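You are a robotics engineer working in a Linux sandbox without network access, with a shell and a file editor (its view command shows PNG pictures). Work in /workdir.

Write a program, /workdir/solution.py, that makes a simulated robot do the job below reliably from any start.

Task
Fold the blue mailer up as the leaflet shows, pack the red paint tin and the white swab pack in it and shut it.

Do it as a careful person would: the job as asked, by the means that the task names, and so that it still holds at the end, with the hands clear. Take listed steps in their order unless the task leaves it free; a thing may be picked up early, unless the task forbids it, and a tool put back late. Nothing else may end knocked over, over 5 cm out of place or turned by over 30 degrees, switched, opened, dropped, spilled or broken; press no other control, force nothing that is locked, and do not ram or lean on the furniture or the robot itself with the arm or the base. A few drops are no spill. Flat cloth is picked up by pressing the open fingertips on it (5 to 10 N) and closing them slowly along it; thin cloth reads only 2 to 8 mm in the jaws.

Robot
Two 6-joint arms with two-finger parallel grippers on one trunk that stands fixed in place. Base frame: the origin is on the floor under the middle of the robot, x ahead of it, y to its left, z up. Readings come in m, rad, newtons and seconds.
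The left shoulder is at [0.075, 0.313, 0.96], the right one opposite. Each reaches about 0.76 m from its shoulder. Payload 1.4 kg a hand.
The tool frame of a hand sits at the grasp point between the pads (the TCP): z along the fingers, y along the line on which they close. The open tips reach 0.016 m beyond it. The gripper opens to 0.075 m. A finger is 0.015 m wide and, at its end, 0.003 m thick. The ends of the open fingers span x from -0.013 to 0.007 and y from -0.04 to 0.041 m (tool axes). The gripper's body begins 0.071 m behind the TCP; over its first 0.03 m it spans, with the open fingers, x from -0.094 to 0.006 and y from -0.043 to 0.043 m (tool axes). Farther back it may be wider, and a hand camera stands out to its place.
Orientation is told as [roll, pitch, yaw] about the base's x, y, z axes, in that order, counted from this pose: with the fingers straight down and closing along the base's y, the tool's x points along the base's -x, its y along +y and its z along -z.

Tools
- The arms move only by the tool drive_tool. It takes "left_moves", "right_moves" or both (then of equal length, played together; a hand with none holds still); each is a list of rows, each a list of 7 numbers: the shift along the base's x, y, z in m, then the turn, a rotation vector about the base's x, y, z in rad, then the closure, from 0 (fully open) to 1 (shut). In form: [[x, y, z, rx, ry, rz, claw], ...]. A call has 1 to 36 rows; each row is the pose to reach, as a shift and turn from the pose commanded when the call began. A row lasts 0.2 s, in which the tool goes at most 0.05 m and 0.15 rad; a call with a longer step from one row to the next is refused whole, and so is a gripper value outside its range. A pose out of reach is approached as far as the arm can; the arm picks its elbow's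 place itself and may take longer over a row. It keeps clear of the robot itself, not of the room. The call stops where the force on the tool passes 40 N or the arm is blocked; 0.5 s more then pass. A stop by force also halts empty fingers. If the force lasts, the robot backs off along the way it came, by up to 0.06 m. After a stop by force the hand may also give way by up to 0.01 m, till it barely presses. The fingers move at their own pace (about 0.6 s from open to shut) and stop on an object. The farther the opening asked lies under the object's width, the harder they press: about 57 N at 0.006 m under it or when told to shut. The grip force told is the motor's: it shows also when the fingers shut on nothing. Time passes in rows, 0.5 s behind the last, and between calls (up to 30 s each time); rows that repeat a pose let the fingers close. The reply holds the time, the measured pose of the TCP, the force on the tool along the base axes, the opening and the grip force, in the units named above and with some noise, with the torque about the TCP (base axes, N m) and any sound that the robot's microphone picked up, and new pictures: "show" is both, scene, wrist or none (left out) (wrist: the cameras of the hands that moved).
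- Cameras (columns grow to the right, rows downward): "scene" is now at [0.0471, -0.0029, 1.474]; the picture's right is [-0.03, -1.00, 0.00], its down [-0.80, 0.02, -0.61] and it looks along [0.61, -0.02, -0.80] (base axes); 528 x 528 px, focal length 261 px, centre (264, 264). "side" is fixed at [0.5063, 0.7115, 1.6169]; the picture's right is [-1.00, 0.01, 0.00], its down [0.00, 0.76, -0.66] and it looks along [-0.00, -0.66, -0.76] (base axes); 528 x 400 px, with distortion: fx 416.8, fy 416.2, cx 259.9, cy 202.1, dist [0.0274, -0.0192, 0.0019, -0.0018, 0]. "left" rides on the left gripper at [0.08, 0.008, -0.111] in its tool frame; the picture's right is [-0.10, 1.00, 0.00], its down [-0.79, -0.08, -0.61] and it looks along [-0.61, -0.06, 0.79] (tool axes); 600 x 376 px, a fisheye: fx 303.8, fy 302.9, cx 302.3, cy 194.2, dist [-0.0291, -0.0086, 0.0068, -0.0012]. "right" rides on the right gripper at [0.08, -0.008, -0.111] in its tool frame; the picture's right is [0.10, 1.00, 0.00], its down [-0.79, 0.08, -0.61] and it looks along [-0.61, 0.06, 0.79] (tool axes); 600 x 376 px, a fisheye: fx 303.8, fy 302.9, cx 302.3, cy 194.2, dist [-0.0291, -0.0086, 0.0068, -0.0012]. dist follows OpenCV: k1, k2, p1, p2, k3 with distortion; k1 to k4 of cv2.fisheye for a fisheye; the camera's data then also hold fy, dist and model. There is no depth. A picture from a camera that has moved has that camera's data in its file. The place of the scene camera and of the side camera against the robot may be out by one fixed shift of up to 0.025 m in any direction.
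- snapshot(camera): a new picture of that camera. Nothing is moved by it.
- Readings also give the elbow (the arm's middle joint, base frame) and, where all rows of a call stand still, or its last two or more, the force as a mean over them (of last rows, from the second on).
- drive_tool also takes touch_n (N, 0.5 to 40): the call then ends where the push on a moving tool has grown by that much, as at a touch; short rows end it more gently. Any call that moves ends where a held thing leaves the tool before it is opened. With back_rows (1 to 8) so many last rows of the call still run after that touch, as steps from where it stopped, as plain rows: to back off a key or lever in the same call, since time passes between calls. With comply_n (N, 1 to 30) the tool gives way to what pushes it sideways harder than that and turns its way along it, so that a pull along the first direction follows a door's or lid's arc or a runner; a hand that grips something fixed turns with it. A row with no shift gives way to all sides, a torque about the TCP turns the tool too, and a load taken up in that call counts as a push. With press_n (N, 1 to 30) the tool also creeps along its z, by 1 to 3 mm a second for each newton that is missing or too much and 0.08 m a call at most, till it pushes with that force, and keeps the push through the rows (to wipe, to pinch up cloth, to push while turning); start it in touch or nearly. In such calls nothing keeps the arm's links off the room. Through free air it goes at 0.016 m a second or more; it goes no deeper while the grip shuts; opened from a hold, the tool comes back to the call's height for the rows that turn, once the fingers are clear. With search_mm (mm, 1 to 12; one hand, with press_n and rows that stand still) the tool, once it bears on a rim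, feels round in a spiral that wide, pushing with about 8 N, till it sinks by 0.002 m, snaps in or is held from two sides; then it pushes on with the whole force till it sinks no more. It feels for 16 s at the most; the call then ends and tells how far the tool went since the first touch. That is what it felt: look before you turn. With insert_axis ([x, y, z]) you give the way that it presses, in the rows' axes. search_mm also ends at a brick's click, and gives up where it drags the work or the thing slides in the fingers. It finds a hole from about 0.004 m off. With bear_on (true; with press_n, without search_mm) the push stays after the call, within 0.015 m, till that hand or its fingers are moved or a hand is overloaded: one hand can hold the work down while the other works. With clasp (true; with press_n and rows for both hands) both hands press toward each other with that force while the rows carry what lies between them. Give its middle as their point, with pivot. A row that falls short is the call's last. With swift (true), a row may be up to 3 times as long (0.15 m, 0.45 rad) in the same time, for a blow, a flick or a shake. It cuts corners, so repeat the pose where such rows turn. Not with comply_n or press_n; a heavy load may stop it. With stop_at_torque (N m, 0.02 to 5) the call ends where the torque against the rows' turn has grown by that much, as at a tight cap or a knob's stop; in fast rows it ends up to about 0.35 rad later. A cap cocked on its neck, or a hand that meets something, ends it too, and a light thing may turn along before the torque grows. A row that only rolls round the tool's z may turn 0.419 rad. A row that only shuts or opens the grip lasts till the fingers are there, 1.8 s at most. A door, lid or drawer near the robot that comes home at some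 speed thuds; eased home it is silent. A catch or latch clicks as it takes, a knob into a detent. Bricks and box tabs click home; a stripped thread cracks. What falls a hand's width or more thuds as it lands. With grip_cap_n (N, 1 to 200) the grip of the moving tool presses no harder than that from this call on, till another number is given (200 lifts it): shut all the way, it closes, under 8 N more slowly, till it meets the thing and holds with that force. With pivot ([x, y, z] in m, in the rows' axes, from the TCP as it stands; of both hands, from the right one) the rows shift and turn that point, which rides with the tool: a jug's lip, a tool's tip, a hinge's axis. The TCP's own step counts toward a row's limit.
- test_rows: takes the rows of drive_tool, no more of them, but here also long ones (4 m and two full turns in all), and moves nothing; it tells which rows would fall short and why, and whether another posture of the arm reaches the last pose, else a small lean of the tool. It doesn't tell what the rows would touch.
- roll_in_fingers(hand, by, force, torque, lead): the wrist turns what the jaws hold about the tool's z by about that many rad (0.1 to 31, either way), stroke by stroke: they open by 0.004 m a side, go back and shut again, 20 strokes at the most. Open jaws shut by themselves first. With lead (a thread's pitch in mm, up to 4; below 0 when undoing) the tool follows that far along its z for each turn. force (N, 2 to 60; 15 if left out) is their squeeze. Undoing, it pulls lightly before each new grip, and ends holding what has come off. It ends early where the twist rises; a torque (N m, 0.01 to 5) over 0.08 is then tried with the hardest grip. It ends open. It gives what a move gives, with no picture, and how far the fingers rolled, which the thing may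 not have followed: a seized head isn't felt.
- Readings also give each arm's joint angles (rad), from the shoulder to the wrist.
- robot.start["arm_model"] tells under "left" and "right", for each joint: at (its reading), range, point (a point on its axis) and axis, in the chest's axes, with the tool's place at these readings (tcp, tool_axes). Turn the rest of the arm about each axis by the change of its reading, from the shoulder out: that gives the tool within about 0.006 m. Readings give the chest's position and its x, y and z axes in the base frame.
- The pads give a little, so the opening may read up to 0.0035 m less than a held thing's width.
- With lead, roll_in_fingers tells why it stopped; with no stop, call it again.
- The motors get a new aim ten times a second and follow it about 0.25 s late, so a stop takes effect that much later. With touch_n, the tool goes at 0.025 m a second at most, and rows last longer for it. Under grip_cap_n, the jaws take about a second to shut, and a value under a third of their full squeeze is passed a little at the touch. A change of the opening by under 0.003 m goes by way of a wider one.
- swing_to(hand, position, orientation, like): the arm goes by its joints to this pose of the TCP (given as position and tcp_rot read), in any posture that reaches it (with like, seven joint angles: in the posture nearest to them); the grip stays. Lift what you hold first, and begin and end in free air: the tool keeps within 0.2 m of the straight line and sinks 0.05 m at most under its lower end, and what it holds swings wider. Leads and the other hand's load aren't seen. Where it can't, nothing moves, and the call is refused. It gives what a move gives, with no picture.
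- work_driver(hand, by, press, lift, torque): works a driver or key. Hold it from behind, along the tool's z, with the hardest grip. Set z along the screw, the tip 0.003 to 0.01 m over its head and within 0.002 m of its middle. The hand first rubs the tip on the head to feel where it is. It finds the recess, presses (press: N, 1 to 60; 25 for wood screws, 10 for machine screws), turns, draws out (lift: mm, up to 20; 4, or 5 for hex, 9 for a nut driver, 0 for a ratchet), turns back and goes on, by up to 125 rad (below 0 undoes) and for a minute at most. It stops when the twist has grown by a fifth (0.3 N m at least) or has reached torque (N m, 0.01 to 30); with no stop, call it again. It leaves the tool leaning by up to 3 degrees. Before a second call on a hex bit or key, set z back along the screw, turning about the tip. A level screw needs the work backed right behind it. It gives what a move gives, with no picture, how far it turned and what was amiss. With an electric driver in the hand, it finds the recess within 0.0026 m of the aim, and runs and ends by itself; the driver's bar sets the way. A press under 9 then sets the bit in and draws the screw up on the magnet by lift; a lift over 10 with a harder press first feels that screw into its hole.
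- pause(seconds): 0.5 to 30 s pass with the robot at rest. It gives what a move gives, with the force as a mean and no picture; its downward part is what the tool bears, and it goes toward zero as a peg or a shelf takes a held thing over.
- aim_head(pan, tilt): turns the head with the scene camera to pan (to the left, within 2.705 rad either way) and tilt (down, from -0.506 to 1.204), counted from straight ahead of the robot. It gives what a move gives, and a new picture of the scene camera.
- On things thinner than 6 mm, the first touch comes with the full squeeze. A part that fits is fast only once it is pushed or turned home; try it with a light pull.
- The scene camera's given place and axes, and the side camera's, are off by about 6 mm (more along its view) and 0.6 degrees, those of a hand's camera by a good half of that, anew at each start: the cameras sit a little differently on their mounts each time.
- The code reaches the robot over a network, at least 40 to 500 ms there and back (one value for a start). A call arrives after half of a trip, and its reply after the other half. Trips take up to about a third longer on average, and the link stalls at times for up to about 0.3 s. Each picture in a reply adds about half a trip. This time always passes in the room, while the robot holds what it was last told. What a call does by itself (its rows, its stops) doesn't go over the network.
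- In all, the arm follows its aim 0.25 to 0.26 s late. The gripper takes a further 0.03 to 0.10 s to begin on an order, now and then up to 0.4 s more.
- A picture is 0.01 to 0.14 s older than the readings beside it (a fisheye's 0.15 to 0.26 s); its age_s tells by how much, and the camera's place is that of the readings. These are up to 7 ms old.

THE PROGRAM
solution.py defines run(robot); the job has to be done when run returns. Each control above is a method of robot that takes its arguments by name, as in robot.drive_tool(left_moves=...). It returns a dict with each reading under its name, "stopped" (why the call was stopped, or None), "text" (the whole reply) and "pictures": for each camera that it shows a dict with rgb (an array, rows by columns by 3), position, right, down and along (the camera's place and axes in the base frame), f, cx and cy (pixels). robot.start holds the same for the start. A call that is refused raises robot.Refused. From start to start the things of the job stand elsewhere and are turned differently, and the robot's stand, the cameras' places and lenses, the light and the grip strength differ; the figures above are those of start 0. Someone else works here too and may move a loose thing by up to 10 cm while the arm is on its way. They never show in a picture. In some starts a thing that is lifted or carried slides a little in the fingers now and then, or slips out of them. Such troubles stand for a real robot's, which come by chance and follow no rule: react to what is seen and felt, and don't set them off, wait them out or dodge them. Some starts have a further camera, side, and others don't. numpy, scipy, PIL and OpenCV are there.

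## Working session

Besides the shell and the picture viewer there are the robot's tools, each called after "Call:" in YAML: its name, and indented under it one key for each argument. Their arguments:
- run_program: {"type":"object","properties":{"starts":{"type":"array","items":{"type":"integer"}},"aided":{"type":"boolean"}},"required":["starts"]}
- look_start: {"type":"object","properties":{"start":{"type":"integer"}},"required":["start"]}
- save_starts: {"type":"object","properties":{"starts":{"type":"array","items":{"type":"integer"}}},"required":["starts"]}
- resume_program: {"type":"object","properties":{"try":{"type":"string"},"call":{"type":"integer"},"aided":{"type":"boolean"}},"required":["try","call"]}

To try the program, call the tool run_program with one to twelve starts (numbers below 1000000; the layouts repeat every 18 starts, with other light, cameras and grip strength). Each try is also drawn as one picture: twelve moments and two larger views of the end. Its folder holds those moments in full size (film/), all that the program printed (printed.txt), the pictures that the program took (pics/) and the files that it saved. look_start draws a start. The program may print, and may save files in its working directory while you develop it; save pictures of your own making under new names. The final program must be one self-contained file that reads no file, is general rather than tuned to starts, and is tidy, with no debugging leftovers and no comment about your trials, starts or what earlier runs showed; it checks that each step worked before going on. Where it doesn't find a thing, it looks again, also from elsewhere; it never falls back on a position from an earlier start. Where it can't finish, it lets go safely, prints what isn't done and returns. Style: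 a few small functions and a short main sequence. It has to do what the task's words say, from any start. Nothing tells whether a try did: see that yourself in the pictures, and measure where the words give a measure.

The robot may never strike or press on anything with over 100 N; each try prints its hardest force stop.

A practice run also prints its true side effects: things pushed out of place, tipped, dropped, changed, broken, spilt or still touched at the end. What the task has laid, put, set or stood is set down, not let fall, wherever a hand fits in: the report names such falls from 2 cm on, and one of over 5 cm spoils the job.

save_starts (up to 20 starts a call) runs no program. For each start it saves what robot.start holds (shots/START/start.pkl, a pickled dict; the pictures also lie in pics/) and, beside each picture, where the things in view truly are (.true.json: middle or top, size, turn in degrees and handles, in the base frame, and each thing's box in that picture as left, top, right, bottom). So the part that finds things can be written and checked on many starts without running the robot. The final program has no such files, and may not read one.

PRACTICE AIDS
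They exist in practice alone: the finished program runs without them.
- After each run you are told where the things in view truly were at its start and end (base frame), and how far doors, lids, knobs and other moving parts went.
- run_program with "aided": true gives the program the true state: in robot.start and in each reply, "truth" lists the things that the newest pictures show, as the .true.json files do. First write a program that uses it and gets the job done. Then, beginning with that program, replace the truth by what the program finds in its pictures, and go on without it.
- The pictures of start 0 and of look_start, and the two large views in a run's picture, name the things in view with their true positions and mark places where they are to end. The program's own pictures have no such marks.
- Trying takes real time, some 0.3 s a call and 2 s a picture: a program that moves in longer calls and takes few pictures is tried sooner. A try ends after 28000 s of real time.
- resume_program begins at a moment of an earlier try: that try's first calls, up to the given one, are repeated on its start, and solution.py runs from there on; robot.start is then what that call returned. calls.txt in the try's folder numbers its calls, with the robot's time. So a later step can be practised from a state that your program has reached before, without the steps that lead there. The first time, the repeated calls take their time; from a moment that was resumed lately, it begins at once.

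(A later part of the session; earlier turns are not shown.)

```bash
cd /workdir; wc -l dev/*.py; cat dev/main.py; cat dev/build.py
```

```text
    15 dev/build.py
     7 dev/build0.py
    42 dev/cal.py
    41 dev/cal2.py
    22 dev/cal3.py
    22 dev/cal4.py
    24 dev/cam.py
   674 dev/core.py
    92 dev/devx.py
    78 dev/dry.py
    20 dev/e1.py
    24 dev/e10.py
    15 dev/e11.py
    19 dev/e12.py
     7 dev/e13.py
    27 dev/e14.py
    22 dev/e15.py
    25 dev/e16.py
    39 dev/e17.py
     9 dev/e18.py
    11 dev/e19.py
    12 dev/e2.py
    12 dev/e20.py
    12 dev/e21.py
    15 dev/e22.py
     8 dev/e23.py
    10 dev/e24.py
     5 dev/e25.py
    13 dev/e26.py
     5 dev/e27.py
    17 dev/e28.py
    12 dev/e29.py
    14 dev/e3.py
     4 dev/e30.py
    28 dev/e31.py
     3 dev/e32.py
    17 dev/e4.py
    10 dev/e5.py
    11 dev/e6.py
     5 dev/e7.py
    18 dev/e8.py
    16 dev/e9.py
    49 dev/fit0.py
    17 dev/fric.py
    33 dev/kin.py
   146 dev/lib0.py
   198 dev/main.py
    23 dev/mon.py
    22 dev/offl.py
    12 dev/ov.py
    72 dev/post.py
   854 dev/steps.py
    16 dev/stiff.py
    18 dev/t1.py
     8 dev/t2.py
     7 dev/t3.py
  2957 total

# ---------------------------------------------------------------- main sequence

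def withdraw(worker):
    """Let go of the mailer, draw both hands back along their fingers and put them aside."""
    for name in sorted(HANDS, key=lambda name: name == worker.holder):
        way = worker.here(name, TIP)
        way = way.but(place=worker.tip(name), force=np.zeros(3), gap=min(OPEN, worker.arms[name].width + 14))
        back = way.moved(*(10 * UP - 70 * way.hand[:, 2]))
        for path in ([way], [back, back.moved(SIDE[name] * 60, 0, 20)], sided(name, [ASIDE])):
            with contextlib.suppress(Mishap):
                worker.move(speed=15, hold=1, grip_cap_n=200, **{name: path})
    worker.holder = None
    worker.settle()


def attempt(worker, failure, step, *args, tries=4):
    """Make a step again until it has worked."""
    for _ in range(tries):
        try:
            if step(worker, *args):
                return
            worker.p('AGAIN', failure)
        except Mishap as mishap:
            worker.p('MISHAP', mishap)
            withdraw(worker)
            angles = worker.belief.angles()
            review(worker, *HANDS, shift=10, yaw=5, expected={crease: angles[crease] for crease in worker.loose})
    raise Trouble(failure)


def hold_by(worker, name):
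    """This hand takes the mailer by its front wall and brings it to the work place."""
    if worker.holder != name:
        take_hold(worker, name)
        review(worker, OTHER[name])
        anchor(worker, name)
        carry(worker)


def lay_out(worker):
    if not find_blank(worker):
        raise Trouble('the mailer is not to be seen')
    x, y = worker.belief.mean[Belief.POSE[:2]]
    worker.place = np.clip(350, x - 70, x), np.clip(y, -115, 0)
    worker.move(**both([Way((200, 10, 215), tool(20, 10, 0), OPEN)]))
    calibrate(worker)
    for name, item in zip(HANDS, ITEMS):
        attempt(worker, f'the {item} is not laid aside', park, name, item)
        worker.move(**{name: lookout(name, 190, 80)}, hold=1)
    review(worker, *HANDS)


def raise_wing(worker):
    worker.loose = ['right wing']
    slide(worker)
    squeeze_wing(worker)
    slide(worker, 40)
    return worker.belief.angles()['right wing'] > 5


def raise_back_wall(worker):
    angles = worker.belief.angles()
    if angles['back'] < 15 and angles['right wing'] < 15:
        attempt(worker, "the lid's wing is not raised", raise_wing, tries=8)
    worker.loose = ['back', 'right wing']
    if angles['back'] < 15:
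        lift_lid(worker)
    overbend_back_wall(worker, angles['back'] >= 15)
    return review(worker, *HANDS, shift=5, expected={'back': 65, 'right wing': 28})['back'] > 48


def raise_front_wall(worker):
    worker.loose = ['back', 'base', 'front']
    if worker.belief.angles()['base'] < 40:
        if worker.belief.angles()['back'] < 45:
            attempt(worker, 'the back wall is not raised', raise_back_wall)
        if distance(worker) < 298:
            shove(worker, 310 - distance(worker))
        topple(worker, 'left')
        if review(worker, *HANDS, shift=6, yaw=3, expected={'back': 62, 'base': 62})['base'] < 40:
            return False
    stand_front_wall(worker, 'left')
    worker.place = max(350, worker.place[0]), worker.place[1]
    carry(worker)
    go(worker, 'right', [ASIDE], hold=1)
    review(worker, 'right', shift=0, yaw=0, expected={'back': 60})
    return True


def fold_ears(worker, name, again=()):
    """Fold in those ears of a side that are not in yet, and those of the walls named."""
    ears = {wall: f'{name} {wall} ear' for wall in ('back', 'front')}
    worker.loose = ['back', 'front', *ears.values()]
    hold_by(worker, OTHER[name])
    due = [wall for wall, ear in ears.items() if worker.belief.angles()[ear] <= 55 or wall in again]
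    for wall in due:
        fold_ear(worker, name, wall)
    worker.belief.expect('back', worker.belief.angles()['back'], 5)
    angles = review(worker, name, shift=4, expected={ears[wall]: 88 for wall in due})
    anchor(worker, worker.holder)
    carry(worker)
    return all(angles[ear] > 55 for ear in ears.values())


def clear_wing(worker, name):
    worker.loose = ['front', name + ' wing']
    hold_by(worker, OTHER[name])
    for _ in range(3):
        if open_wing(worker, name):
            return


def roll_side(worker, name, first):
    if locked(worker, name):
        return True
    if worker.belief.angles()[name + ' outer'] > 47:
        raise Trouble(f'the {name} side wall has sprung open')
    clear_wing(worker, name)
    if not first:
        attempt(worker, f'the {name} ears are not folded in', fold_ears, name, ['front'])
    worker.loose = ['back', 'front', name + ' outer']
    get_under_side(worker, name)
    if first:
        prebend_side(worker, name)
        turn_over_propped(worker, name)
    else:
        turn_over(worker, name)
    lock_side(worker, name)
    if not locked(worker, name):
        raise Mishap('the tabs have not clicked')
    review(worker, name, yaw=1)
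    return True


def make_room(worker):
    """Bring the open box to where it is packed, and let go of it."""
    clear_wing(worker, 'right')
    worker.loose = []
    x, y = worker.place
    worker.place = max(380, x), min(0, y + 50)
    carry(worker)
    release_front(worker)
    review(worker, *HANDS, yaw=1)
    worker.move(**both([AWAY]))
    return True


def fold_lid_wing(worker, name, stiff):
    worker.loose = ['lid', name + ' wing']
    hold_by(worker, OTHER[name])
    fold_wing(worker, name, stiff)
    return review(worker, name, shift=0, yaw=0, expected={name + ' wing': 88})[name + ' wing'] > 65


def fold_tuck_flap(worker):
    worker.loose = ['lid', 'tuck']
    hold_by(worker, 'right')
    fold_tuck(worker, 'left')
    release_front(worker)
    crease_lid(worker, 'left')
    return review(worker, 'left', shift=5, expected={'lid': 22, 'tuck': 50}, spread=9)['tuck'] > 25


def shut(worker):
    worker.loose = ['lid', 'tuck']
    shut_lid(worker)
    angles = review(worker, *HANDS, shift=5, expected={'lid': 78, 'tuck': 68})
    worker.snap('side')
    return angles['back'] + angles['lid'] > 163 and angles['tuck'] > 65


STEPS = (('the back wall is not raised', raise_back_wall),
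         ('the front wall is not raised', raise_front_wall),
         ('the right ears are not folded in', fold_ears, 'right'),
         ('the left ears are not folded in', fold_ears, 'left'),
         ('the left side wall is not locked', roll_side, 'left', True),
         ('the right side wall is not locked', roll_side, 'right', False),
         ('the box is not ready for packing', make_room),
         ('the tin is not packed', pack, 'left', 'tin', 3),
         ('the swab pack is not packed', pack, 'right', 'swab pack', 22),
         ("the lid's right wing is not folded", fold_lid_wing, 'right', False),
         ("the lid's left wing is not folded", fold_lid_wing, 'left', True),
         ('the tuck flap is not folded', fold_tuck_flap),
         ('the lid is not shut', shut))


def run(robot):
    worker = Worker(robot)
    try:
        if not FIRST: lay_out(worker)
        for failure, *step in STEPS[max(0, FIRST - 1):LAST]:
            worker.p('==', step[0].__name__, *step[1:])
            attempt(worker, failure, *step)
    except Trouble as trouble:
        worker.p('TROUBLE', trouble)
        print('Not done:', trouble)
        withdraw(worker)
# python3 dev/build.py EXP [RUN TIME]... [GUARD=minutes] [FIRST=n] [LAST=n] -> solution.py = core + devx + steps + EXP
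import sys,pickle,glob,os,time
rd=lambda n: open(f'/workdir/dev/{n}.py').read()
opt=dict(a.split('=') for a in sys.argv[1:] if '=' in a); args=[a for a in sys.argv[1:] if '=' not in a]
src=rd('core')+rd('devx'); states={}
for run,t in zip(args[1::2],args[2::2]):
    d=sorted(glob.glob(f'/workdir/runs/{run}*'))[0]; st={}; f=open(d+'/states.pkl','rb')
    try:
        while 1: st.update(pickle.load(f))
    except EOFError: pass
    t=float(t); k=min(st,key=lambda x:abs(x-t)); states[k]=st[k]
    print(os.path.basename(d),k,[l.strip() for l in open(d+'/calls.txt') if abs(float(l.split()[1])-k)<0.11])
if states: src+=f'\nSTATE={states!r}\n'
for k,v in opt.items(): src+=f"\n{k} = {time.time()+60*float(v) if k=='GUARD' else v}\n"
open('/workdir/solution.py','w').write(src+rd('steps')+'\n'+'\n'.join(rd(n) for n in args[0].split('+')))
```

```bash
cd /workdir; cat dev/steps.py
```

```text
# ---------------------------------------------------------------- the job

def mirrored(way):
    """A right-hand path point for the left hand."""
    flip, swap = np.diag([-1.0, 1, 1]), np.diag([1.0, -1, 1])
    key = tuple(np.round(np.abs(way.place), 3)); HINT['m', key] = {k.replace('right', 'left'): v for k, v in HINT.get(key, {}).items()}
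    return Way(flip @ way.place, flip @ way.hand @ swap, way.gap, flip @ way.force, swap @ way.at)


def sided(name, path):
    return path if name == 'right' else [mirrored(way) for way in path]


def both(path):
    return {name: sided(name, path) for name in HANDS}


def outer_tip(gap):
    """Inner front corner of the right hand's right fingertip."""
    return 5, -gap / 2, 16


def calibrate(worker):
    """Look at the flat blank with both hand cameras from several postures."""
    views = {name: [] for name in HANDS}
    for i, (place, hand) in enumerate((((130, 60, 150), tool(40, 20, -10)), ((120, 40, 90), tool(70, 0, -45)),
                                       ((150, 130, 70), tool(30, 45, 0)), ((130, 90, 70), tool(0, 15, 0)))):
        worker.move(**both([Way(place, hand, OPEN)]), hold=1)
        worker.look(*HANDS, rough=i < 2)
        for picture in worker.pictures:
            views[picture.name].append(picture)
    for pictures in views.values():
        worker.belief.fit_mount(pictures)
    worker.recalibrate()


def arc(crease, radius, angle):
    """Point at this distance from an upward-folding crease at u = crease, and the way out along the panel."""
    out = np.array([np.cos(np.radians(angle)), 0, np.sin(np.radians(angle))])
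    return np.array([crease, 0, 1.5]) + radius * out, out


def on(panel, u, v, angles):
    """Where a point on the outer face of the blank lies with the creases at these angles, and the way inward."""
    rot, shift = panel_frames(angles)[panel]
    return rot @ [u, v, -1.5] + shift, rot[:, 2]


def sprung(peak):
    """Angle to which a crease springs back."""
    return 0.56 * (peak - 10)


def rest_height(hand, gap=0):
    """Height of the middle of the fingertips when their lowest corner is at zero."""
    return -min(hand[2] @ [x, y * (gap / 2 + 3), 0] for x in (-9, 6) for y in (-1, 1))


def reach(worker, name, u, v):
    """Level distance of a point of the mailer's frame from the foot of an arm."""
    origin, frame = worker.belief.frame()
    return np.linalg.norm((origin + frame @ [u, v, 0] - worker.arms[name].points[0])[:2])


def distance(worker):
    """How far ahead of the robot the mailer lies."""
    return worker.belief.mean[Belief.POSE[0]]


def clamp(worker, u, v, force):
    """Set one finger of each open hand on the table beside two opposite edges and clamp the blank between them."""
    land, press = {}, {}
    for name, s in SIDE.items():
        pitch = np.clip((reach(worker, name, s * (u - 37), v) - 400) / 4, -12, 36)
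        way = Way((u + 8, v, 0), tool(0, pitch, -7), 46, at=(5 if pitch > 0 else -8, -23, 16))
        land[name] = sided(name, [way.moved(0, 0, 35), way.moved(0, 0, 5), way.moved(0, 0, -2), way.but(force=(0, 0, -3))])
        press[name] = sided(name, [way.moved(-6, 0, 0, force=(-force, 0, -3))])
    worker.move(speed=(30, 15, 4), **land)
    worker.move(speed=3, hold=1, **press)
    span = worker.tip('right', press['right'][0].at)[0] - worker.tip('left', press['left'][0].at)[0]
    worker.p('SPAN', round(span - 2 * u))
    return {name: path[0] for name, path in press.items()} if span > 2 * u - 16 else None


def let_go(worker, out=15, up=110):
    paths = {}
    for name, s in SIDE.items():
        way = worker.here(name)
        way = way.but(place=worker.tip(name, way.at), force=np.zeros(3))
        paths[name] = [way.moved(s * out, 0, w) for w in (3, up)]
    worker.move(speed=(10, 30), **paths)


def review(worker, *cameras, shift=3, yaw=2, expected=(), spread=18):
    """Look at the mailer, which may have shifted and whose creases may or may not have the expected angles."""
    worker.belief.loosen(shift, yaw)
    for crease, angle in dict(expected).items():
        worker.belief.expect(crease, angle, spread)
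    if not worker.look(*cameras, 'scene'):
        worker.p('DISAGREE')
    return worker.belief.angles()


def slide(worker, tolerance=15):
    """Clamp the flat blank by a pair of ears and slide it to its work place, square to the robot."""
    belief, goal, index = worker.belief, worker.place, Belief.POSE[[0, 1, 3]]
    worker.placed = True
    for _ in range(5):
        *now, yaw = belief.mean[index]
        shift = turn(-yaw * UP) @ [*np.subtract(goal, now), 0]
        if np.linalg.norm(shift) < tolerance and abs(yaw + 90) < tolerance / 3.5 and now[0] > 272:
            return
        far = max(reach(worker, name, s * 111, 80) for name, s in SIDE.items()) > 550
        held = clamp(worker, 148, -75 if far else 80, 7)
        if held:
            paths = {name: [] for name in HANDS}
            for share in np.linspace(0, 1, 6):
                part = turn(share * (-90 - yaw) * UP)
                for name, way in held.items():
                    upright = turn([share * np.clip(shift[1] / 4, min(0, -57 * way.hand[1, 2]), 0), 0, 0])
                    paths[name].append(way.but(place=part @ way.place + share * shift, hand=part @ upright @ way.hand,
                                               force=part @ (way.force * [1, 1, 0.4])))
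            worker.move(speed=10, hold=1, **paths)
            belief.mean[index] = *goal, -90
        let_go(worker)
        review(worker, *HANDS, shift=8 + 0.1 * np.linalg.norm(shift), yaw=3 + 0.1 * abs(yaw + 90))
    raise Trouble('the mailer does not slide into place')


def squeeze_wing(worker):
    """Clamp the lid by its wings and bend the right one up, so that a fingertip can get under it.
    The clamp eases as the wing rises, or the blank would shoot away when the crease gives."""
    held, angle = clamp(worker, 142, 197, 11), 0
    if held:
        way = held['right']
        floor = worker.tip('right', way.at)[2]
        for drive in np.arange(2.5, 6.6, 0.65):
            edge, out = arc(87, 55, angle + 11)[0], arc(87, 55, angle + 6)[1]
            force = -np.interp(angle, (5, 15, 22), (11, 8.5, 7)) * out + drive * np.array([-out[2], 0, out[0]])
            worker.move(speed=2.6, right=[way.but(place=edge + [2, 197, floor - 1.5], hand=turn([0, angle + 6, 0]) @ way.hand, force=force)],
                        left=[held['left'].but(force=(-force[0], 0, -3))])
            angle = np.degrees(np.arcsin(np.clip((worker.tip('right', way.at)[2] - floor) / 55, 0, 1)))
            worker.p('NOW', round(angle))
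            if angle > 29:
                break
        worker.snap('scene')
    let_go(worker, 30, 60)
    review(worker, 'right', shift=8, yaw=3, expected={'right wing': sprung(max(10, angle))})
    return angle > 24


def lid_path(angles):
    """Path on which the shut right hand, behind the lid, carries it and the back wall forward."""
    path = []
    for angle in angles:
        u, along, off, yaw, pitch, tilt = (np.interp(angle, (0, 20, 50, 80, 100, 115, 130, 160), row) for row in (
            (64, 64, 64, 62, 58, 40, 20, 10), (190, 188, 178, 170, 165, 150, 140, 135), (17, 16, 13, 9, 7, 6, 5, 4),
            (0, 0, 0, 0, 5, 20, 40, 50), (20, 14, 10, 2, -10, -12, -12, -10), (-55, -66, -66, -58, -44, -38, -28, -25)))
        place, inward = on('lid', u, along, {'back': angle})
        path.append(hint(Way(place - off * inward, tool(yaw, pitch, tilt), 0, 2.0 * inward + [-1, 0, 0]), back=angle))
    return path


def press(place, hand, force, gap=0):
    """Path that sets the fingertips on the card at (u, v) and bears down."""
    way = Way((*place, 3 + rest_height(hand, gap)), hand, gap)
    return [way.moved(0, 0, 50), way.moved(0, 0, 5), way.moved(0, 0, -1), way.but(force=(0, 0, -force))]


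def unpress(worker, name, up=50):
    way = worker.here(name).but(force=np.zeros(3))
    return [way, way.moved(0, 0, up)]


def unloaded(path):
    return [way.but(force=np.zeros(3)) for way in path]


def finger_points(gap):
    """Points on the two fingers, in the tool's frame."""
    depths = [-55, -37, -12, 16]
    return np.array([(x, s * (gap / 2 + y), z) for z in range(16, -55, -2) for s in (-1, 1)
                     for x in np.linspace(np.interp(z, depths, [-94, -55, -30, -9]), 6, 7)
                     for y in (0, np.interp(z, depths, [27, 17, 8, 3]))])


def against(panel, u, v, angles, hand, push=0, face=1):
    """Path point at which the shut fingers, their tips at (u, v), lie against a panel's outer face (inner: -1)."""
    rot = panel_frames(angles)[panel][0]
    place, inward = on(panel, u, v, angles)
    points = (finger_points(0) - TIP) @ hand.T @ rot + [u, v, 0]
    outline = np.array(PANELS[panel][3], np.float32)
    depth = max(face * w for a, b, w in points if cv2.pointPolygonTest(outline, (a, b), False) >= 0)
    return hint(Way(place + (1.5 - face * (1.5 + depth)) * inward, hand, 0, face * push * inward), **angles)


def blend(angle, knots, *rows):
    return [np.interp(angle, knots, row) for row in rows]


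ASIDE = Way((205, 0, 110), tool(75, 20, -15))
AWAY = Way((270, 20, 125), tool(50, 20, -10), OPEN)


def topple_path():
    """Path on which the shut left hand lays the upright lid back on the table, so that the base rears up."""
    path = []
    for slope in (86, 70, 55, 40, 25, 10, 0):
        pitch, tilt = blend(slope, (0, 86), (25, 45), (25, 45))
        back = max(65, slope)
        path.append(against('lid', -45, 228, {'back': back, 'base': back - slope}, tool(-90, pitch, tilt), face=-1))
    return [path[0].moved(-40, -40, 0)] + path + [path[-1].but(force=(0, 0, -4))]


def grasp_front(base, front, gap=0, depth=22, press=0):
    """The right hand astride the front wall."""
    angles = {'base': base, 'front': front}
    place, inward = on('front', 62, depth - 123, angles)
    return hint(Way(place + 1.5 * inward, turn([90 - base - front, 0, 0]) @ tool(90, 0, -35), gap, (0, 0, -press)), **angles)


def ear_path(wall, slope, angles):
    """Path on which the shut right hand swings an ear in; the wall stands at this slope."""
    path, sign = [], 1 if wall == 'back' else -1
    for angle in angles:
        if wall == 'front':
            yaw, pitch, tilt = blend(angle, (0, 90, 150), (90, 80, 80), (12, 8, -5), (-38, -43, -43))
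        else:
            yaw, pitch, tilt = blend(angle, (0, 30, 60, 90), (40, 40, 40, 60), (10, 20, 30, 30), (-50, -50, -38, -26))
        height = 80 + np.interp(angle, (0, 45), (1, 0)) * np.interp(slope, (45, 70), (12, 0))
        path.append(against(f'right {wall} ear', 132, sign * height, {wall: slope, f'right {wall} ear': angle}, tool(yaw, pitch, tilt), 2))
    return path


def side_way(outer, top, tilt, push, v=-20, gap=0, along=212, pitch=22):
    way = against('right inner', along, v, {'right outer': outer, 'right top': top},
                  tool(0, np.interp(outer, (30, 80), (0, pitch)), tilt), push)
    return way.but(gap=gap, at=(0, gap / 2, 16))


def die(u, w, gap, tilt, force=(0, 0, 0)):
    """The open right hand over its side wall, the inner fingertip at (u, w)."""
    return Way((u, -7, w), tool(0, 30, tilt), gap, force, (0, gap / 2, 16))


def nudge(slope, wing=0):
    """The shut right hand behind the lid's wing, with the back wall at this slope."""
    return against('right wing', 110, 170, {'back': slope, 'right wing': wing}, tool(0, 10, -45), 0.5)


OTHER = {'left': 'right', 'right': 'left'}


def go(worker, name, path, **options):
    """One hand follows a path that is written for the right hand."""
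    worker.move(**{name: sided(name, path)}, **options)


def pinches(worker, name):
    """Whether there is card between the shut fingers."""
    return 1.2 < worker.arms[name].width < 5.5


def take_hold(worker, name):
    """Pinch the front wall from above and stand it upright; then the other hand, if it holds the wall, lets go."""
    lean = 0 if worker.holder else max(0, 65 * np.cos(np.radians(worker.belief.angles()['front'])))
    near = grasp_front(0, 88, 30)
    astride = near.moved(0, -lean / 2, -lean / 7, gap=min(OPEN, 30 + 1.5 * lean))
    above = astride.moved(0, 0, 47)
    paths = {name: sided(name, [above.moved(40, 0, 30), above, astride, near])}
    if worker.holder:
        paths[worker.holder] = [holding(worker, front=88, force=(0, 0, 0))]
    worker.move(speed=(30, 20, 12, 6), **paths)
    go(worker, name, [near.but(gap=0)], hold=2)
    if not pinches(worker, name):
        go(worker, name, [near, above])
        raise Mishap('the front wall is not in the fingers')
    if worker.holder:
        release_front(worker)
    worker.belief.expect('front', 88, 2)
    anchor(worker, name)


def fold_ear(worker, name, wall):
    """Swing an ear in and on almost flat against its wall, so that it springs back to a right angle."""
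    slope = worker.belief.angles()[wall]
    if wall == 'back':
        path = ear_path(wall, min(slope, 73), [*range(0, 166, 15), 172])
        entry = [path[0].moved(70, 10, 50), path[0].moved(40, 18, 5), path[0].moved(0, 18, 0)]
        leave = [path[4].moved(70, -10, 30)]
    else:
        path = ear_path(wall, slope, [*range(0, 151, 15), 160])
        entry, leave = [path[0].moved(20, -15, 60), path[0].moved(0, -10, 0)], []
    go(worker, name, unloaded(entry) + path, speed=(30, 15, 15, 10))
    worker.snap('scene')
    go(worker, name, unloaded(path[-2:3:-1] + leave + [ASIDE]), speed=20)


UNDER = Way((212, -42, 8), tool(0, 10, -55))
RAISE = [(30, -55, 212), (45, -50, 208), (60, -45, 205), (75, -38, 205), (88, -32, 205)]


def raise_path():
    return [side_way(angle, 0, tilt, 1.5, along=along) for angle, tilt, along in RAISE]


def propping(outer, top, along, v, yaw, pitch, tilt, gap, push, prop=0):
    """The open right hand with one fingertip on the side wall and the other toward the back of the lid's wing."""
    way = against('right inner', along, v, {'right outer': outer, 'right top': top}, tool(yaw, pitch, tilt), push)
    return way.but(gap=gap, force=way.force - [0, prop, 0], at=(0, gap / 2, 16))


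def turning(top, push, prop=3):
    along, v, yaw, pitch, tilt = blend(top, (0, 25, 40, 55, 72, 90), (210, 211, 208, 200, 192, 186), (2, 7, 9, 10, 10, 10),
                                       (80, 78, 76, 75, 75, 75), (20, 23, 24, 24, 24, 24), (-58, -58, -60, -60, -60, -60))
    return propping(91, top, along, v, yaw, pitch, tilt, 72, push, prop)


def leaning(top, push):
    """The same without a prop, for the second side."""
    along = np.interp(top, (25, 40, 55, 70, 85, 100), (212, 210, 204, 197, 193, 192))
    return side_way(91, top, top / 7 - 29, push, 0, 66, along, 30)


def turn_top(worker, name, pose):
    """Turn the inner half of the upright side wall level, pushing harder only while its crease does not give.
    The fingertip that lies on it tells how far it has come."""
    def bearing(place):
        return np.arctan2(97 - abs(place[0]), place[2] - 67)

    tops, top, push = np.arange(-10, 121, 10), 0, 4
< truncated lines 334-568 >
...rker.move(**{name: path, worker.holder: braced}, **options)


def get_under_side(worker, name):
    """The holding hand tips the mailer back, so that a fingertip can slip under the side wall."""
    free = (0, 0, 0)
    go(worker, name, [UNDER.moved(45, -10, 40)])
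    worker.move(speed=(12, 20, 12), **{worker.holder: [holding(worker, 20, 78, free)],
                                       name: sided(name, [UNDER.moved(45, -10, 30), UNDER.moved(35, -5, 0), UNDER])})
    worker.move(speed=8, **{worker.holder: [holding(worker, force=free)] * 3 + [holding(worker)],
                            name: sided(name, [side_way(20, 0, -55, 2, v=-30)])})
    track(worker)


def fold_wing(worker, name, stiff):
    """One finger swings a wing of the lid round; with the other behind the lid, the hand then pinches it nearly flat.
    The lid gives way forward until the wing's crease does."""
    angles, path = worker.belief.angles(), []
    hand = tool(90, -2, -60)
    for angle in (0, 15, 30, 45, 60, 80, 100, 115, 130, 145, 158, 170):
        slopes = (103, 107, 104, 97, 90) if stiff else (90, 93, 94, 93, 90)
        slope, radius = blend(angle, (0, 15, 30, 60, 100, 140), (angles['back'] + angles['lid'], *slopes), (45, 46, 46, 45, 45, 46))
        place, inward = on('right wing', 87 + radius, 196, {'back': 88, 'lid': slope - 88, 'right wing': angle})
        gap = min(66, 3 + 46 * np.sin(np.radians(angle)) + max(0, 135 - angle) / 2 + 60 * (angle < 90))
        path.append(hint(Way(place - 1.5 * inward, hand, gap, 2.5 * inward * (0 < angle < 150), (0, gap / 2 + 1.5, 16)), right_wing=angle, lid=slope - 88))
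    first = path[0].moved(0, 15, 0)
    wide = path[-1].moved(0, -54, 0, gap=OPEN, at=(0, OPEN / 2 + 1.5, 16))
    go(worker, name, [first.moved(50, -30, 5), first.moved(30, 0, 0), first])
    for part in (path[:3], path[3:5], path[5:8]):
        work(worker, name, part, speed=10)
        worker.snap(name)
    work(worker, name, path[8:], speed=8, hold=1)
    worker.snap(name, 'scene')
    go(worker, name, [wide, wide.moved(80, 0, 15), ASIDE.moved(0, 0, 30)], speed=(12, 25, 30), hold=1)
    worker.belief.expect(name + ' wing', 90, 8)
    worker.belief.expect('back', 88, 2)
    worker.belief.expect('lid', 3, 6)


def grasp_tuck(slope, lid, tuck, gap=0, out=0, push=0, drag=0):
    """The right hand astride the side edge of the tuck flap; `press` bears down on the lid's edge."""
    angles = {'back': slope, 'lid': lid, 'tuck': tuck}
    place, inward = on('tuck', 55 + out * 0.77, 278 + out * 0.64, angles)
    hand = turn([slope + lid + tuck - 90, 0, 0]) @ tool(90, 0, -50)
    edge = on('tuck', 55 + out * 0.77, 239 + out * 0.64, angles)[0]
    force = panel_frames(angles)['lid'][0] @ [0, -drag, push]
    return hint(Way(edge + 1.5 * inward, hand, gap, force, TIP + (edge - place) @ hand), lid=lid, tuck=tuck)


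def fold_tuck(worker, name, peak=112):
    """Pinch the tuck flap and bend it over."""
    slope, lid, tuck = (worker.belief.angles()[crease] for crease in ('back', 'lid', 'tuck'))
    beside, astride = (grasp_tuck(slope, lid, tuck, 60, out) for out in (45, 0))
    go(worker, name, [beside.moved(70, -20, -40), beside, astride], speed=(30, 25, 12))
    go(worker, name, [astride.but(gap=0)], hold=2)
    if not pinches(worker, name):
        raise Mishap('the tuck flap is not in the fingers')
    work(worker, name, [grasp_tuck(slope, -angle * 0.29, angle) for angle in np.linspace(tuck + 15, peak, 7)], speed=10, hold=1)
    worker.snap(name, 'scene')
    work(worker, name, [grasp_tuck(slope, lid, tuck) for lid, tuck in ((-22, 90), (-10, 70), (0, 62))], speed=12)


def lid_angle(worker, name):
    """How far the lid leans forward, going by the point of the hand that lies on it."""
    _, v, w = worker.tip(name, worker.arms[name].at)
    return np.degrees(np.arctan2(60 - v, w - 67))


def crease_lid(worker, name):
    """Bend the lid forward by the pinched tuck flap, so that it stays leaning."""
    go(worker, name, [grasp_tuck(90, lid, min(58, 68 - lid), push=push, drag=6)
                      for lid, push in ((0, 0), (12, 1), (24, 2.5), (34, 3), (44, 2.5))], speed=10, hold=1)
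    worker.snap('side')
    go(worker, name, [grasp_tuck(90, lid, 72 - lid, drag=drag) for lid, drag in ((36, 4), (26, 4), (16, 4), (16, 0))], speed=10, hold=1)
    clear = grasp_tuck(90, 16, 54, 24, 55)
    go(worker, name, [grasp_tuck(90, 16, 54, 24), clear, clear.moved(70, 0, 0), ASIDE], speed=(8, 15, 30), hold=1)


def on_lid(lid, pitch, gap, push=0, drag=0, along=214):
    """The right hand with its rear fingertip on the lid, which leans forward by this angle."""
    place, inward = on('lid', 0, along, {'back': 90, 'lid': lid})
    force = push * inward + drag * cross([1, 0, 0], inward)
    return hint(Way(place, tool(90, pitch, -15), gap, force, (0, -gap / 2, 16)), lid=lid)


def on_tuck(lid, tuck, gap):
    """The right hand with its front fingertip on the tuck flap."""
    place = on('tuck', 0, 273, {'back': 90, 'lid': lid, 'tuck': tuck})[0]
    return hint(Way(place, tool(90, 8, -15), gap, at=(0, gap / 2, 16)), lid=lid, tuck=tuck)


def wedge(lid):
    """The right hand holding the lid and its sharply folded tuck flap between its fingertips."""
    return hint(on_lid(lid, lid - 20, 38, 0, 3, 207), lid=lid, tuck=116)


BACKSTOP = against('back', 0, 107, {'back': 90}, tool(25, -15, -60))
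BEHIND = [BACKSTOP.moved(150, 20, 25, hand=tool(35, 10, -50)), BACKSTOP.moved(70, 22, 5, hand=tool(25, -5, -60)),
          BACKSTOP.moved(0, 15, 0)]


def backed(worker, path, brace, **options):
    """The right hand follows a path, while the left stands behind the back wall, so that the mailer stays."""
    worker.move(speed=5, right=path, left=sided('left', [BACKSTOP.but(force=(0, -brace, 0))] * len(path)), **options)
    worker.snap('side', 'right')


def lead_in_tuck(worker):
    """Squeeze the tuck flap round and lead its edge in behind the front wall. The springy card
    pushes the fingers off their path, so each step makes up for the miss of the last."""
    angles = worker.belief.angles()
    lid = angles['back'] + angles['lid'] - 90
    first, lid, miss = on_tuck(lid, angles['tuck'], 60), min(lid, 25), np.zeros(3)
    worker.move(speed=(30, 25, 10), right=[first.moved(120, 0, 60), first.moved(0, 0, 35), first])
    backed(worker, [on_tuck(lid + 4, 75, 60), on_tuck(lid + 6, 95, 56), on_tuck(lid + 8, 110, 48), wedge(lid + 10)], 1, hold=1)
    way = wedge(lid + 10)
    for angle in (38, 46, 54, 61, 67, 71, 71, 71):
        miss = np.clip(miss + 0.7 * (worker.tip('right', way.at) - way.place), -22, 22)
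        way = wedge(angle)
        backed(worker, [way.moved(*-miss)], 2, hold=1)
        worker.p('WEDGE', angle, round(lid_angle(worker, 'right')), worker.tip('right', way.at) - way.place, miss)
        if lid_angle(worker, 'right') > 68:
            return
    raise Mishap('the tuck flap does not go in')


def shut_lid(worker):
    """Lead the tuck flap in and push the lid home."""
    go(worker, 'left', [*BEHIND, BACKSTOP], speed=(30, 25, 20, 8))
    lead_in_tuck(worker)
    path = [on_lid(*row) for row in ((73, 30, 40, 2), (77, 12, 40, 2), (83, 8, 20, 2), (92, 8, 20, 2))]
    backed(worker, path[:2], 0)
    backed(worker, path[2:] + [path[-1].but(force=(0, 0, -4))], 0, hold=2)
    worker.move(speed=(5, 5, 15, 30), right=unloaded([path[-1].moved(0, 0, w) for w in (0, 20, 140)] + [ASIDE.moved(0, 0, 80)]))
    go(worker, 'left', [*BEHIND[::-1], ASIDE], speed=(10, 25, 30), hold=1)


def release_front(worker):
    name, above = worker.holder, grasp_front(0, 90, 30, -25)
    if worker.arms[name].force.any():
        worker.move(**{name: [holding(worker, force=(0, 0, 0))]}, hold=1)
    worker.move(**{name: [worker.here(name).but(gap=30)]}, hold=1)
    go(worker, name, [above, above.moved(50, 0, 40), ASIDE], speed=(12, 25, 30), hold=1)
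    worker.holder = None
    worker.belief.expect('front', 85, 2)


def reachable(worker, name, way):
    """Whether a hand gets to a path point, with its camera clear of the robot's trunk."""
    (origin, frame), arm = worker.frame(), worker.arms[name]
    place, hand = origin + frame @ (way.place - way.hand @ way.at), frame @ way.hand
    nearest = min((place + hand @ [100, y, z])[0] for y in (-26, 26) for z in (-100, -140))
    return nearest > 180 and arm.inverse(place, hand, arm.goal)[1] < 3


def item_grasp(spot, height, lean=0, tilt=0, along=0, gap=OPEN):
    """The hand astride an item at spot (u, v, direction), `along` from its middle toward the hand's camera."""
    spin = turn((spot[2] - 90) * UP)
    hand = spin @ tool(0, lean, tilt)
    return Way([*spot[:2], height + 3.5 + rest_height(hand, 62)] + spin @ [0, -along, 0], hand, gap)


def hover(way):
    return way.moved(*(35 * UP - 35 * way.hand[:, 2]))


def plan_grasp(worker, name, item, spot):
    """The most upright grasp within reach: the item's spot as the hand will take it, the lean, the tilt and `along`."""
    choices = [(flip + skew, lean, tilt, along, abs(lean - 22) / 10 + abs(tilt) / 4 + abs(skew) / 7 + along / 20)
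               for flip in (0, 180) for skew in (0, -15, 15) for lean in (-20, -10, 0, 12, 22, 31, 40, 48)
               for tilt in (0, -10, 10) for along in (0, ITEMS[item][0] / 5)]
    for swing, *grip, _ in sorted(choices, key=lambda choice: choice[-1]):
        way = item_grasp(np.add(spot, [0, 0, swing]), 0, *grip)
        if reachable(worker, name, way) and reachable(worker, name, hover(way)):
            return way, grip
    raise Trouble(f'the {item} lies out of reach')


def lookout(name, u=250, v=70):
    return sided(name, [Way((u, v, 120), tool(20, 15, 0), OPEN)])


def locate(worker, item, name):
    """Where an item lies on the desk; if the head camera does not show it, look again from elsewhere."""
    for view in (None, (250, 70), (190, 20), (300, 150)):
        if view:
            worker.move(**{name: lookout(name, *view)}, hold=1)
        for camera in ('scene', *[name] * bool(view)):
            spot = find_item(worker, worker.picture(camera), item)
            if spot:
                return spot
    return None


def pick(worker, name, item):
    """Take an item from the desk, checking from close above that it still lies where it was seen.
    Returns how the hand holds it."""
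    spot = None
    for _ in range(6):
        if not spot:
            spot = locate(worker, item, name)
            if not spot:
                raise Trouble(f'the {item} is not to be seen')
            worker.move(**{name: lookout(name)})
        way, grip = plan_grasp(worker, name, item, spot)
        worker.move(**{name: [hover(way)]}, hold=1)
        guess, spot = spot, find_item(worker, worker.picture(name), item)
        worker.p('ITEM', item, np.array(guess), np.array(spot or 0.0), grip)
        if not spot or np.hypot(*np.subtract(spot, guess)[:2]) > 25 or abs((spot[2] - guess[2] + 90) % 180 - 90) > 20:
            continue
        way, grip = plan_grasp(worker, name, item, spot)
        worker.move(speed=(20, 10), **{name: [way.moved(0, 0, 30), way]})
        worker.move(**{name: [way.but(gap=0)]}, hold=4, grip_cap_n=25)
        worker.move(speed=10, **{name: [way.moved(0, 0, 18, gap=0)]})
        if holds(worker, name, item):
            return grip
        worker.move(speed=10, **{name: [way.but(gap=worker.arms[name].gap), way, way, hover(way)]}, grip_cap_n=200)
        spot = None
    raise Trouble(f'the {item} cannot be picked up')


def holds(worker, name, item):
    if worker.dry: return True
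    return abs(worker.arms[name].width - ITEMS[item][1]) < 7


def set_down(worker, name, item, way):
    """Lower the item until it lies flat. One that has swung round in the fingers lands on its end:
    then the hand draws it over that end."""
    way, length = way.but(gap=0), ITEMS[item][0]
    toward = way.hand[:, 0] * [1, 1, 0] / np.linalg.norm(way.hand[:2, 0])
    worker.move(speed=(10, 4), **{name: [way.moved(0, 0, w) for w in (6, -2)]}, hold=1)
    for _ in range(3):
        high = worker.tip(name)[2] - way.place[2]
        if high < 16 or not holds(worker, name, item):
            return
        worker.p('ON END', high)
        away = -0.3 * length * toward
        worker.move(speed=8, hold=1, **{name: [
            way.moved(*(high + 12) * UP), way.moved(*away + (high + 12) * UP), way.moved(*away + high * UP, force=(0, 0, -10)),
            way.moved(*0.5 * high * UP, force=(0, 0, -8)), way.moved(0, 0, -2)]})


def put(worker, name, item, way, route):
    """Carry the item along a route, set it down and draw the hand up. Returns whether it was still held."""
    worker.move(speed=20, **{name: [point.but(gap=0) for point in route]}, hold=1)
    if holds(worker, name, item):
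        set_down(worker, name, item, way)
    if worker.dry: o, f = worker.frame(); SPOTS[item] = (o + f @ way.place, np.degrees(np.arctan2(*(f @ way.hand[:, 0])[1::-1])))
    held, here = holds(worker, name, item), worker.here(name).but(gap=ITEMS[item][1] + 10)
    worker.move(**{name: [here]}, hold=2, grip_cap_n=200)
    worker.move(speed=(12, 25), **{name: [here.moved(0, 0, 25), here.but(place=[*here.place[:2], max(110, here.place[2] + 25)])]})
    return held


def park(worker, name, item):
    """Lay an item beside the mailer, where no hand passes low and it is easy to reach."""
    (origin, frame), (middle, axes) = worker.frame(), worker.belief.frame()
    blank = (np.concatenate([outline[0] for outline in OUTLINES]) @ axes.T + middle - origin) @ frame
    out = max([315, *(SIDE[name] * blank[np.abs(blank[:, 1] - 125) < 80, 0] + 58)])
    lean, _, along = pick(worker, name, item)
    way = item_grasp((SIDE[name] * out, 125, 90), 0, lean, 0, along)
    return put(worker, name, item, way, [way.moved(0, 0, 20)])


def pack(worker, name, item, height):
    """Lay an item lengthwise in the mailer, at this height. It comes in high and from the front, clear of the lid's
    wing, and the hand leans away from the lid."""
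    s, (lean, _, along) = SIDE[name], pick(worker, name, item)
    if not 0 <= lean < 35:
        way = item_grasp((s * 260, 60, 90), 0, lean, 0, along)
        put(worker, name, item, way, [way.moved(0, 0, 20)])
        return False
    beside = item_grasp((s * 230, -15, 90 + 80 * s), 0, lean, 0, along)
    high = ITEMS[item][0] / 2 + 76
    worker.move(speed=20, **{name: [beside.moved(0, 0, w, gap=0) for w in (20, high)]}, hold=1)
    review(worker, OTHER[name], shift=2, yaw=1)
    way = item_grasp((0, 2, 90 + 90 * s), height + 2, lean, 0, along)
    way = way.but(hand=turn([7, 0, 0]) @ way.hand)
    route = [way.but(place=(s * 140, -25, high)), way.but(place=(s * 20, -20, high)), way.moved(0, -3, 75)]
    held = put(worker, name, item, way, route)
    worker.snap(name, 'scene')
    go(worker, name, [ASIDE.moved(-70, -25, 10), AWAY], hold=1)
    review(worker, *HANDS, shift=4)
    spot = locate(worker, item, name)
    worker.p('PACKED', item, held, spot and np.array(spot))
    return abs(spot[0]) < 80 and abs(spot[1]) < 55 if spot else held
```

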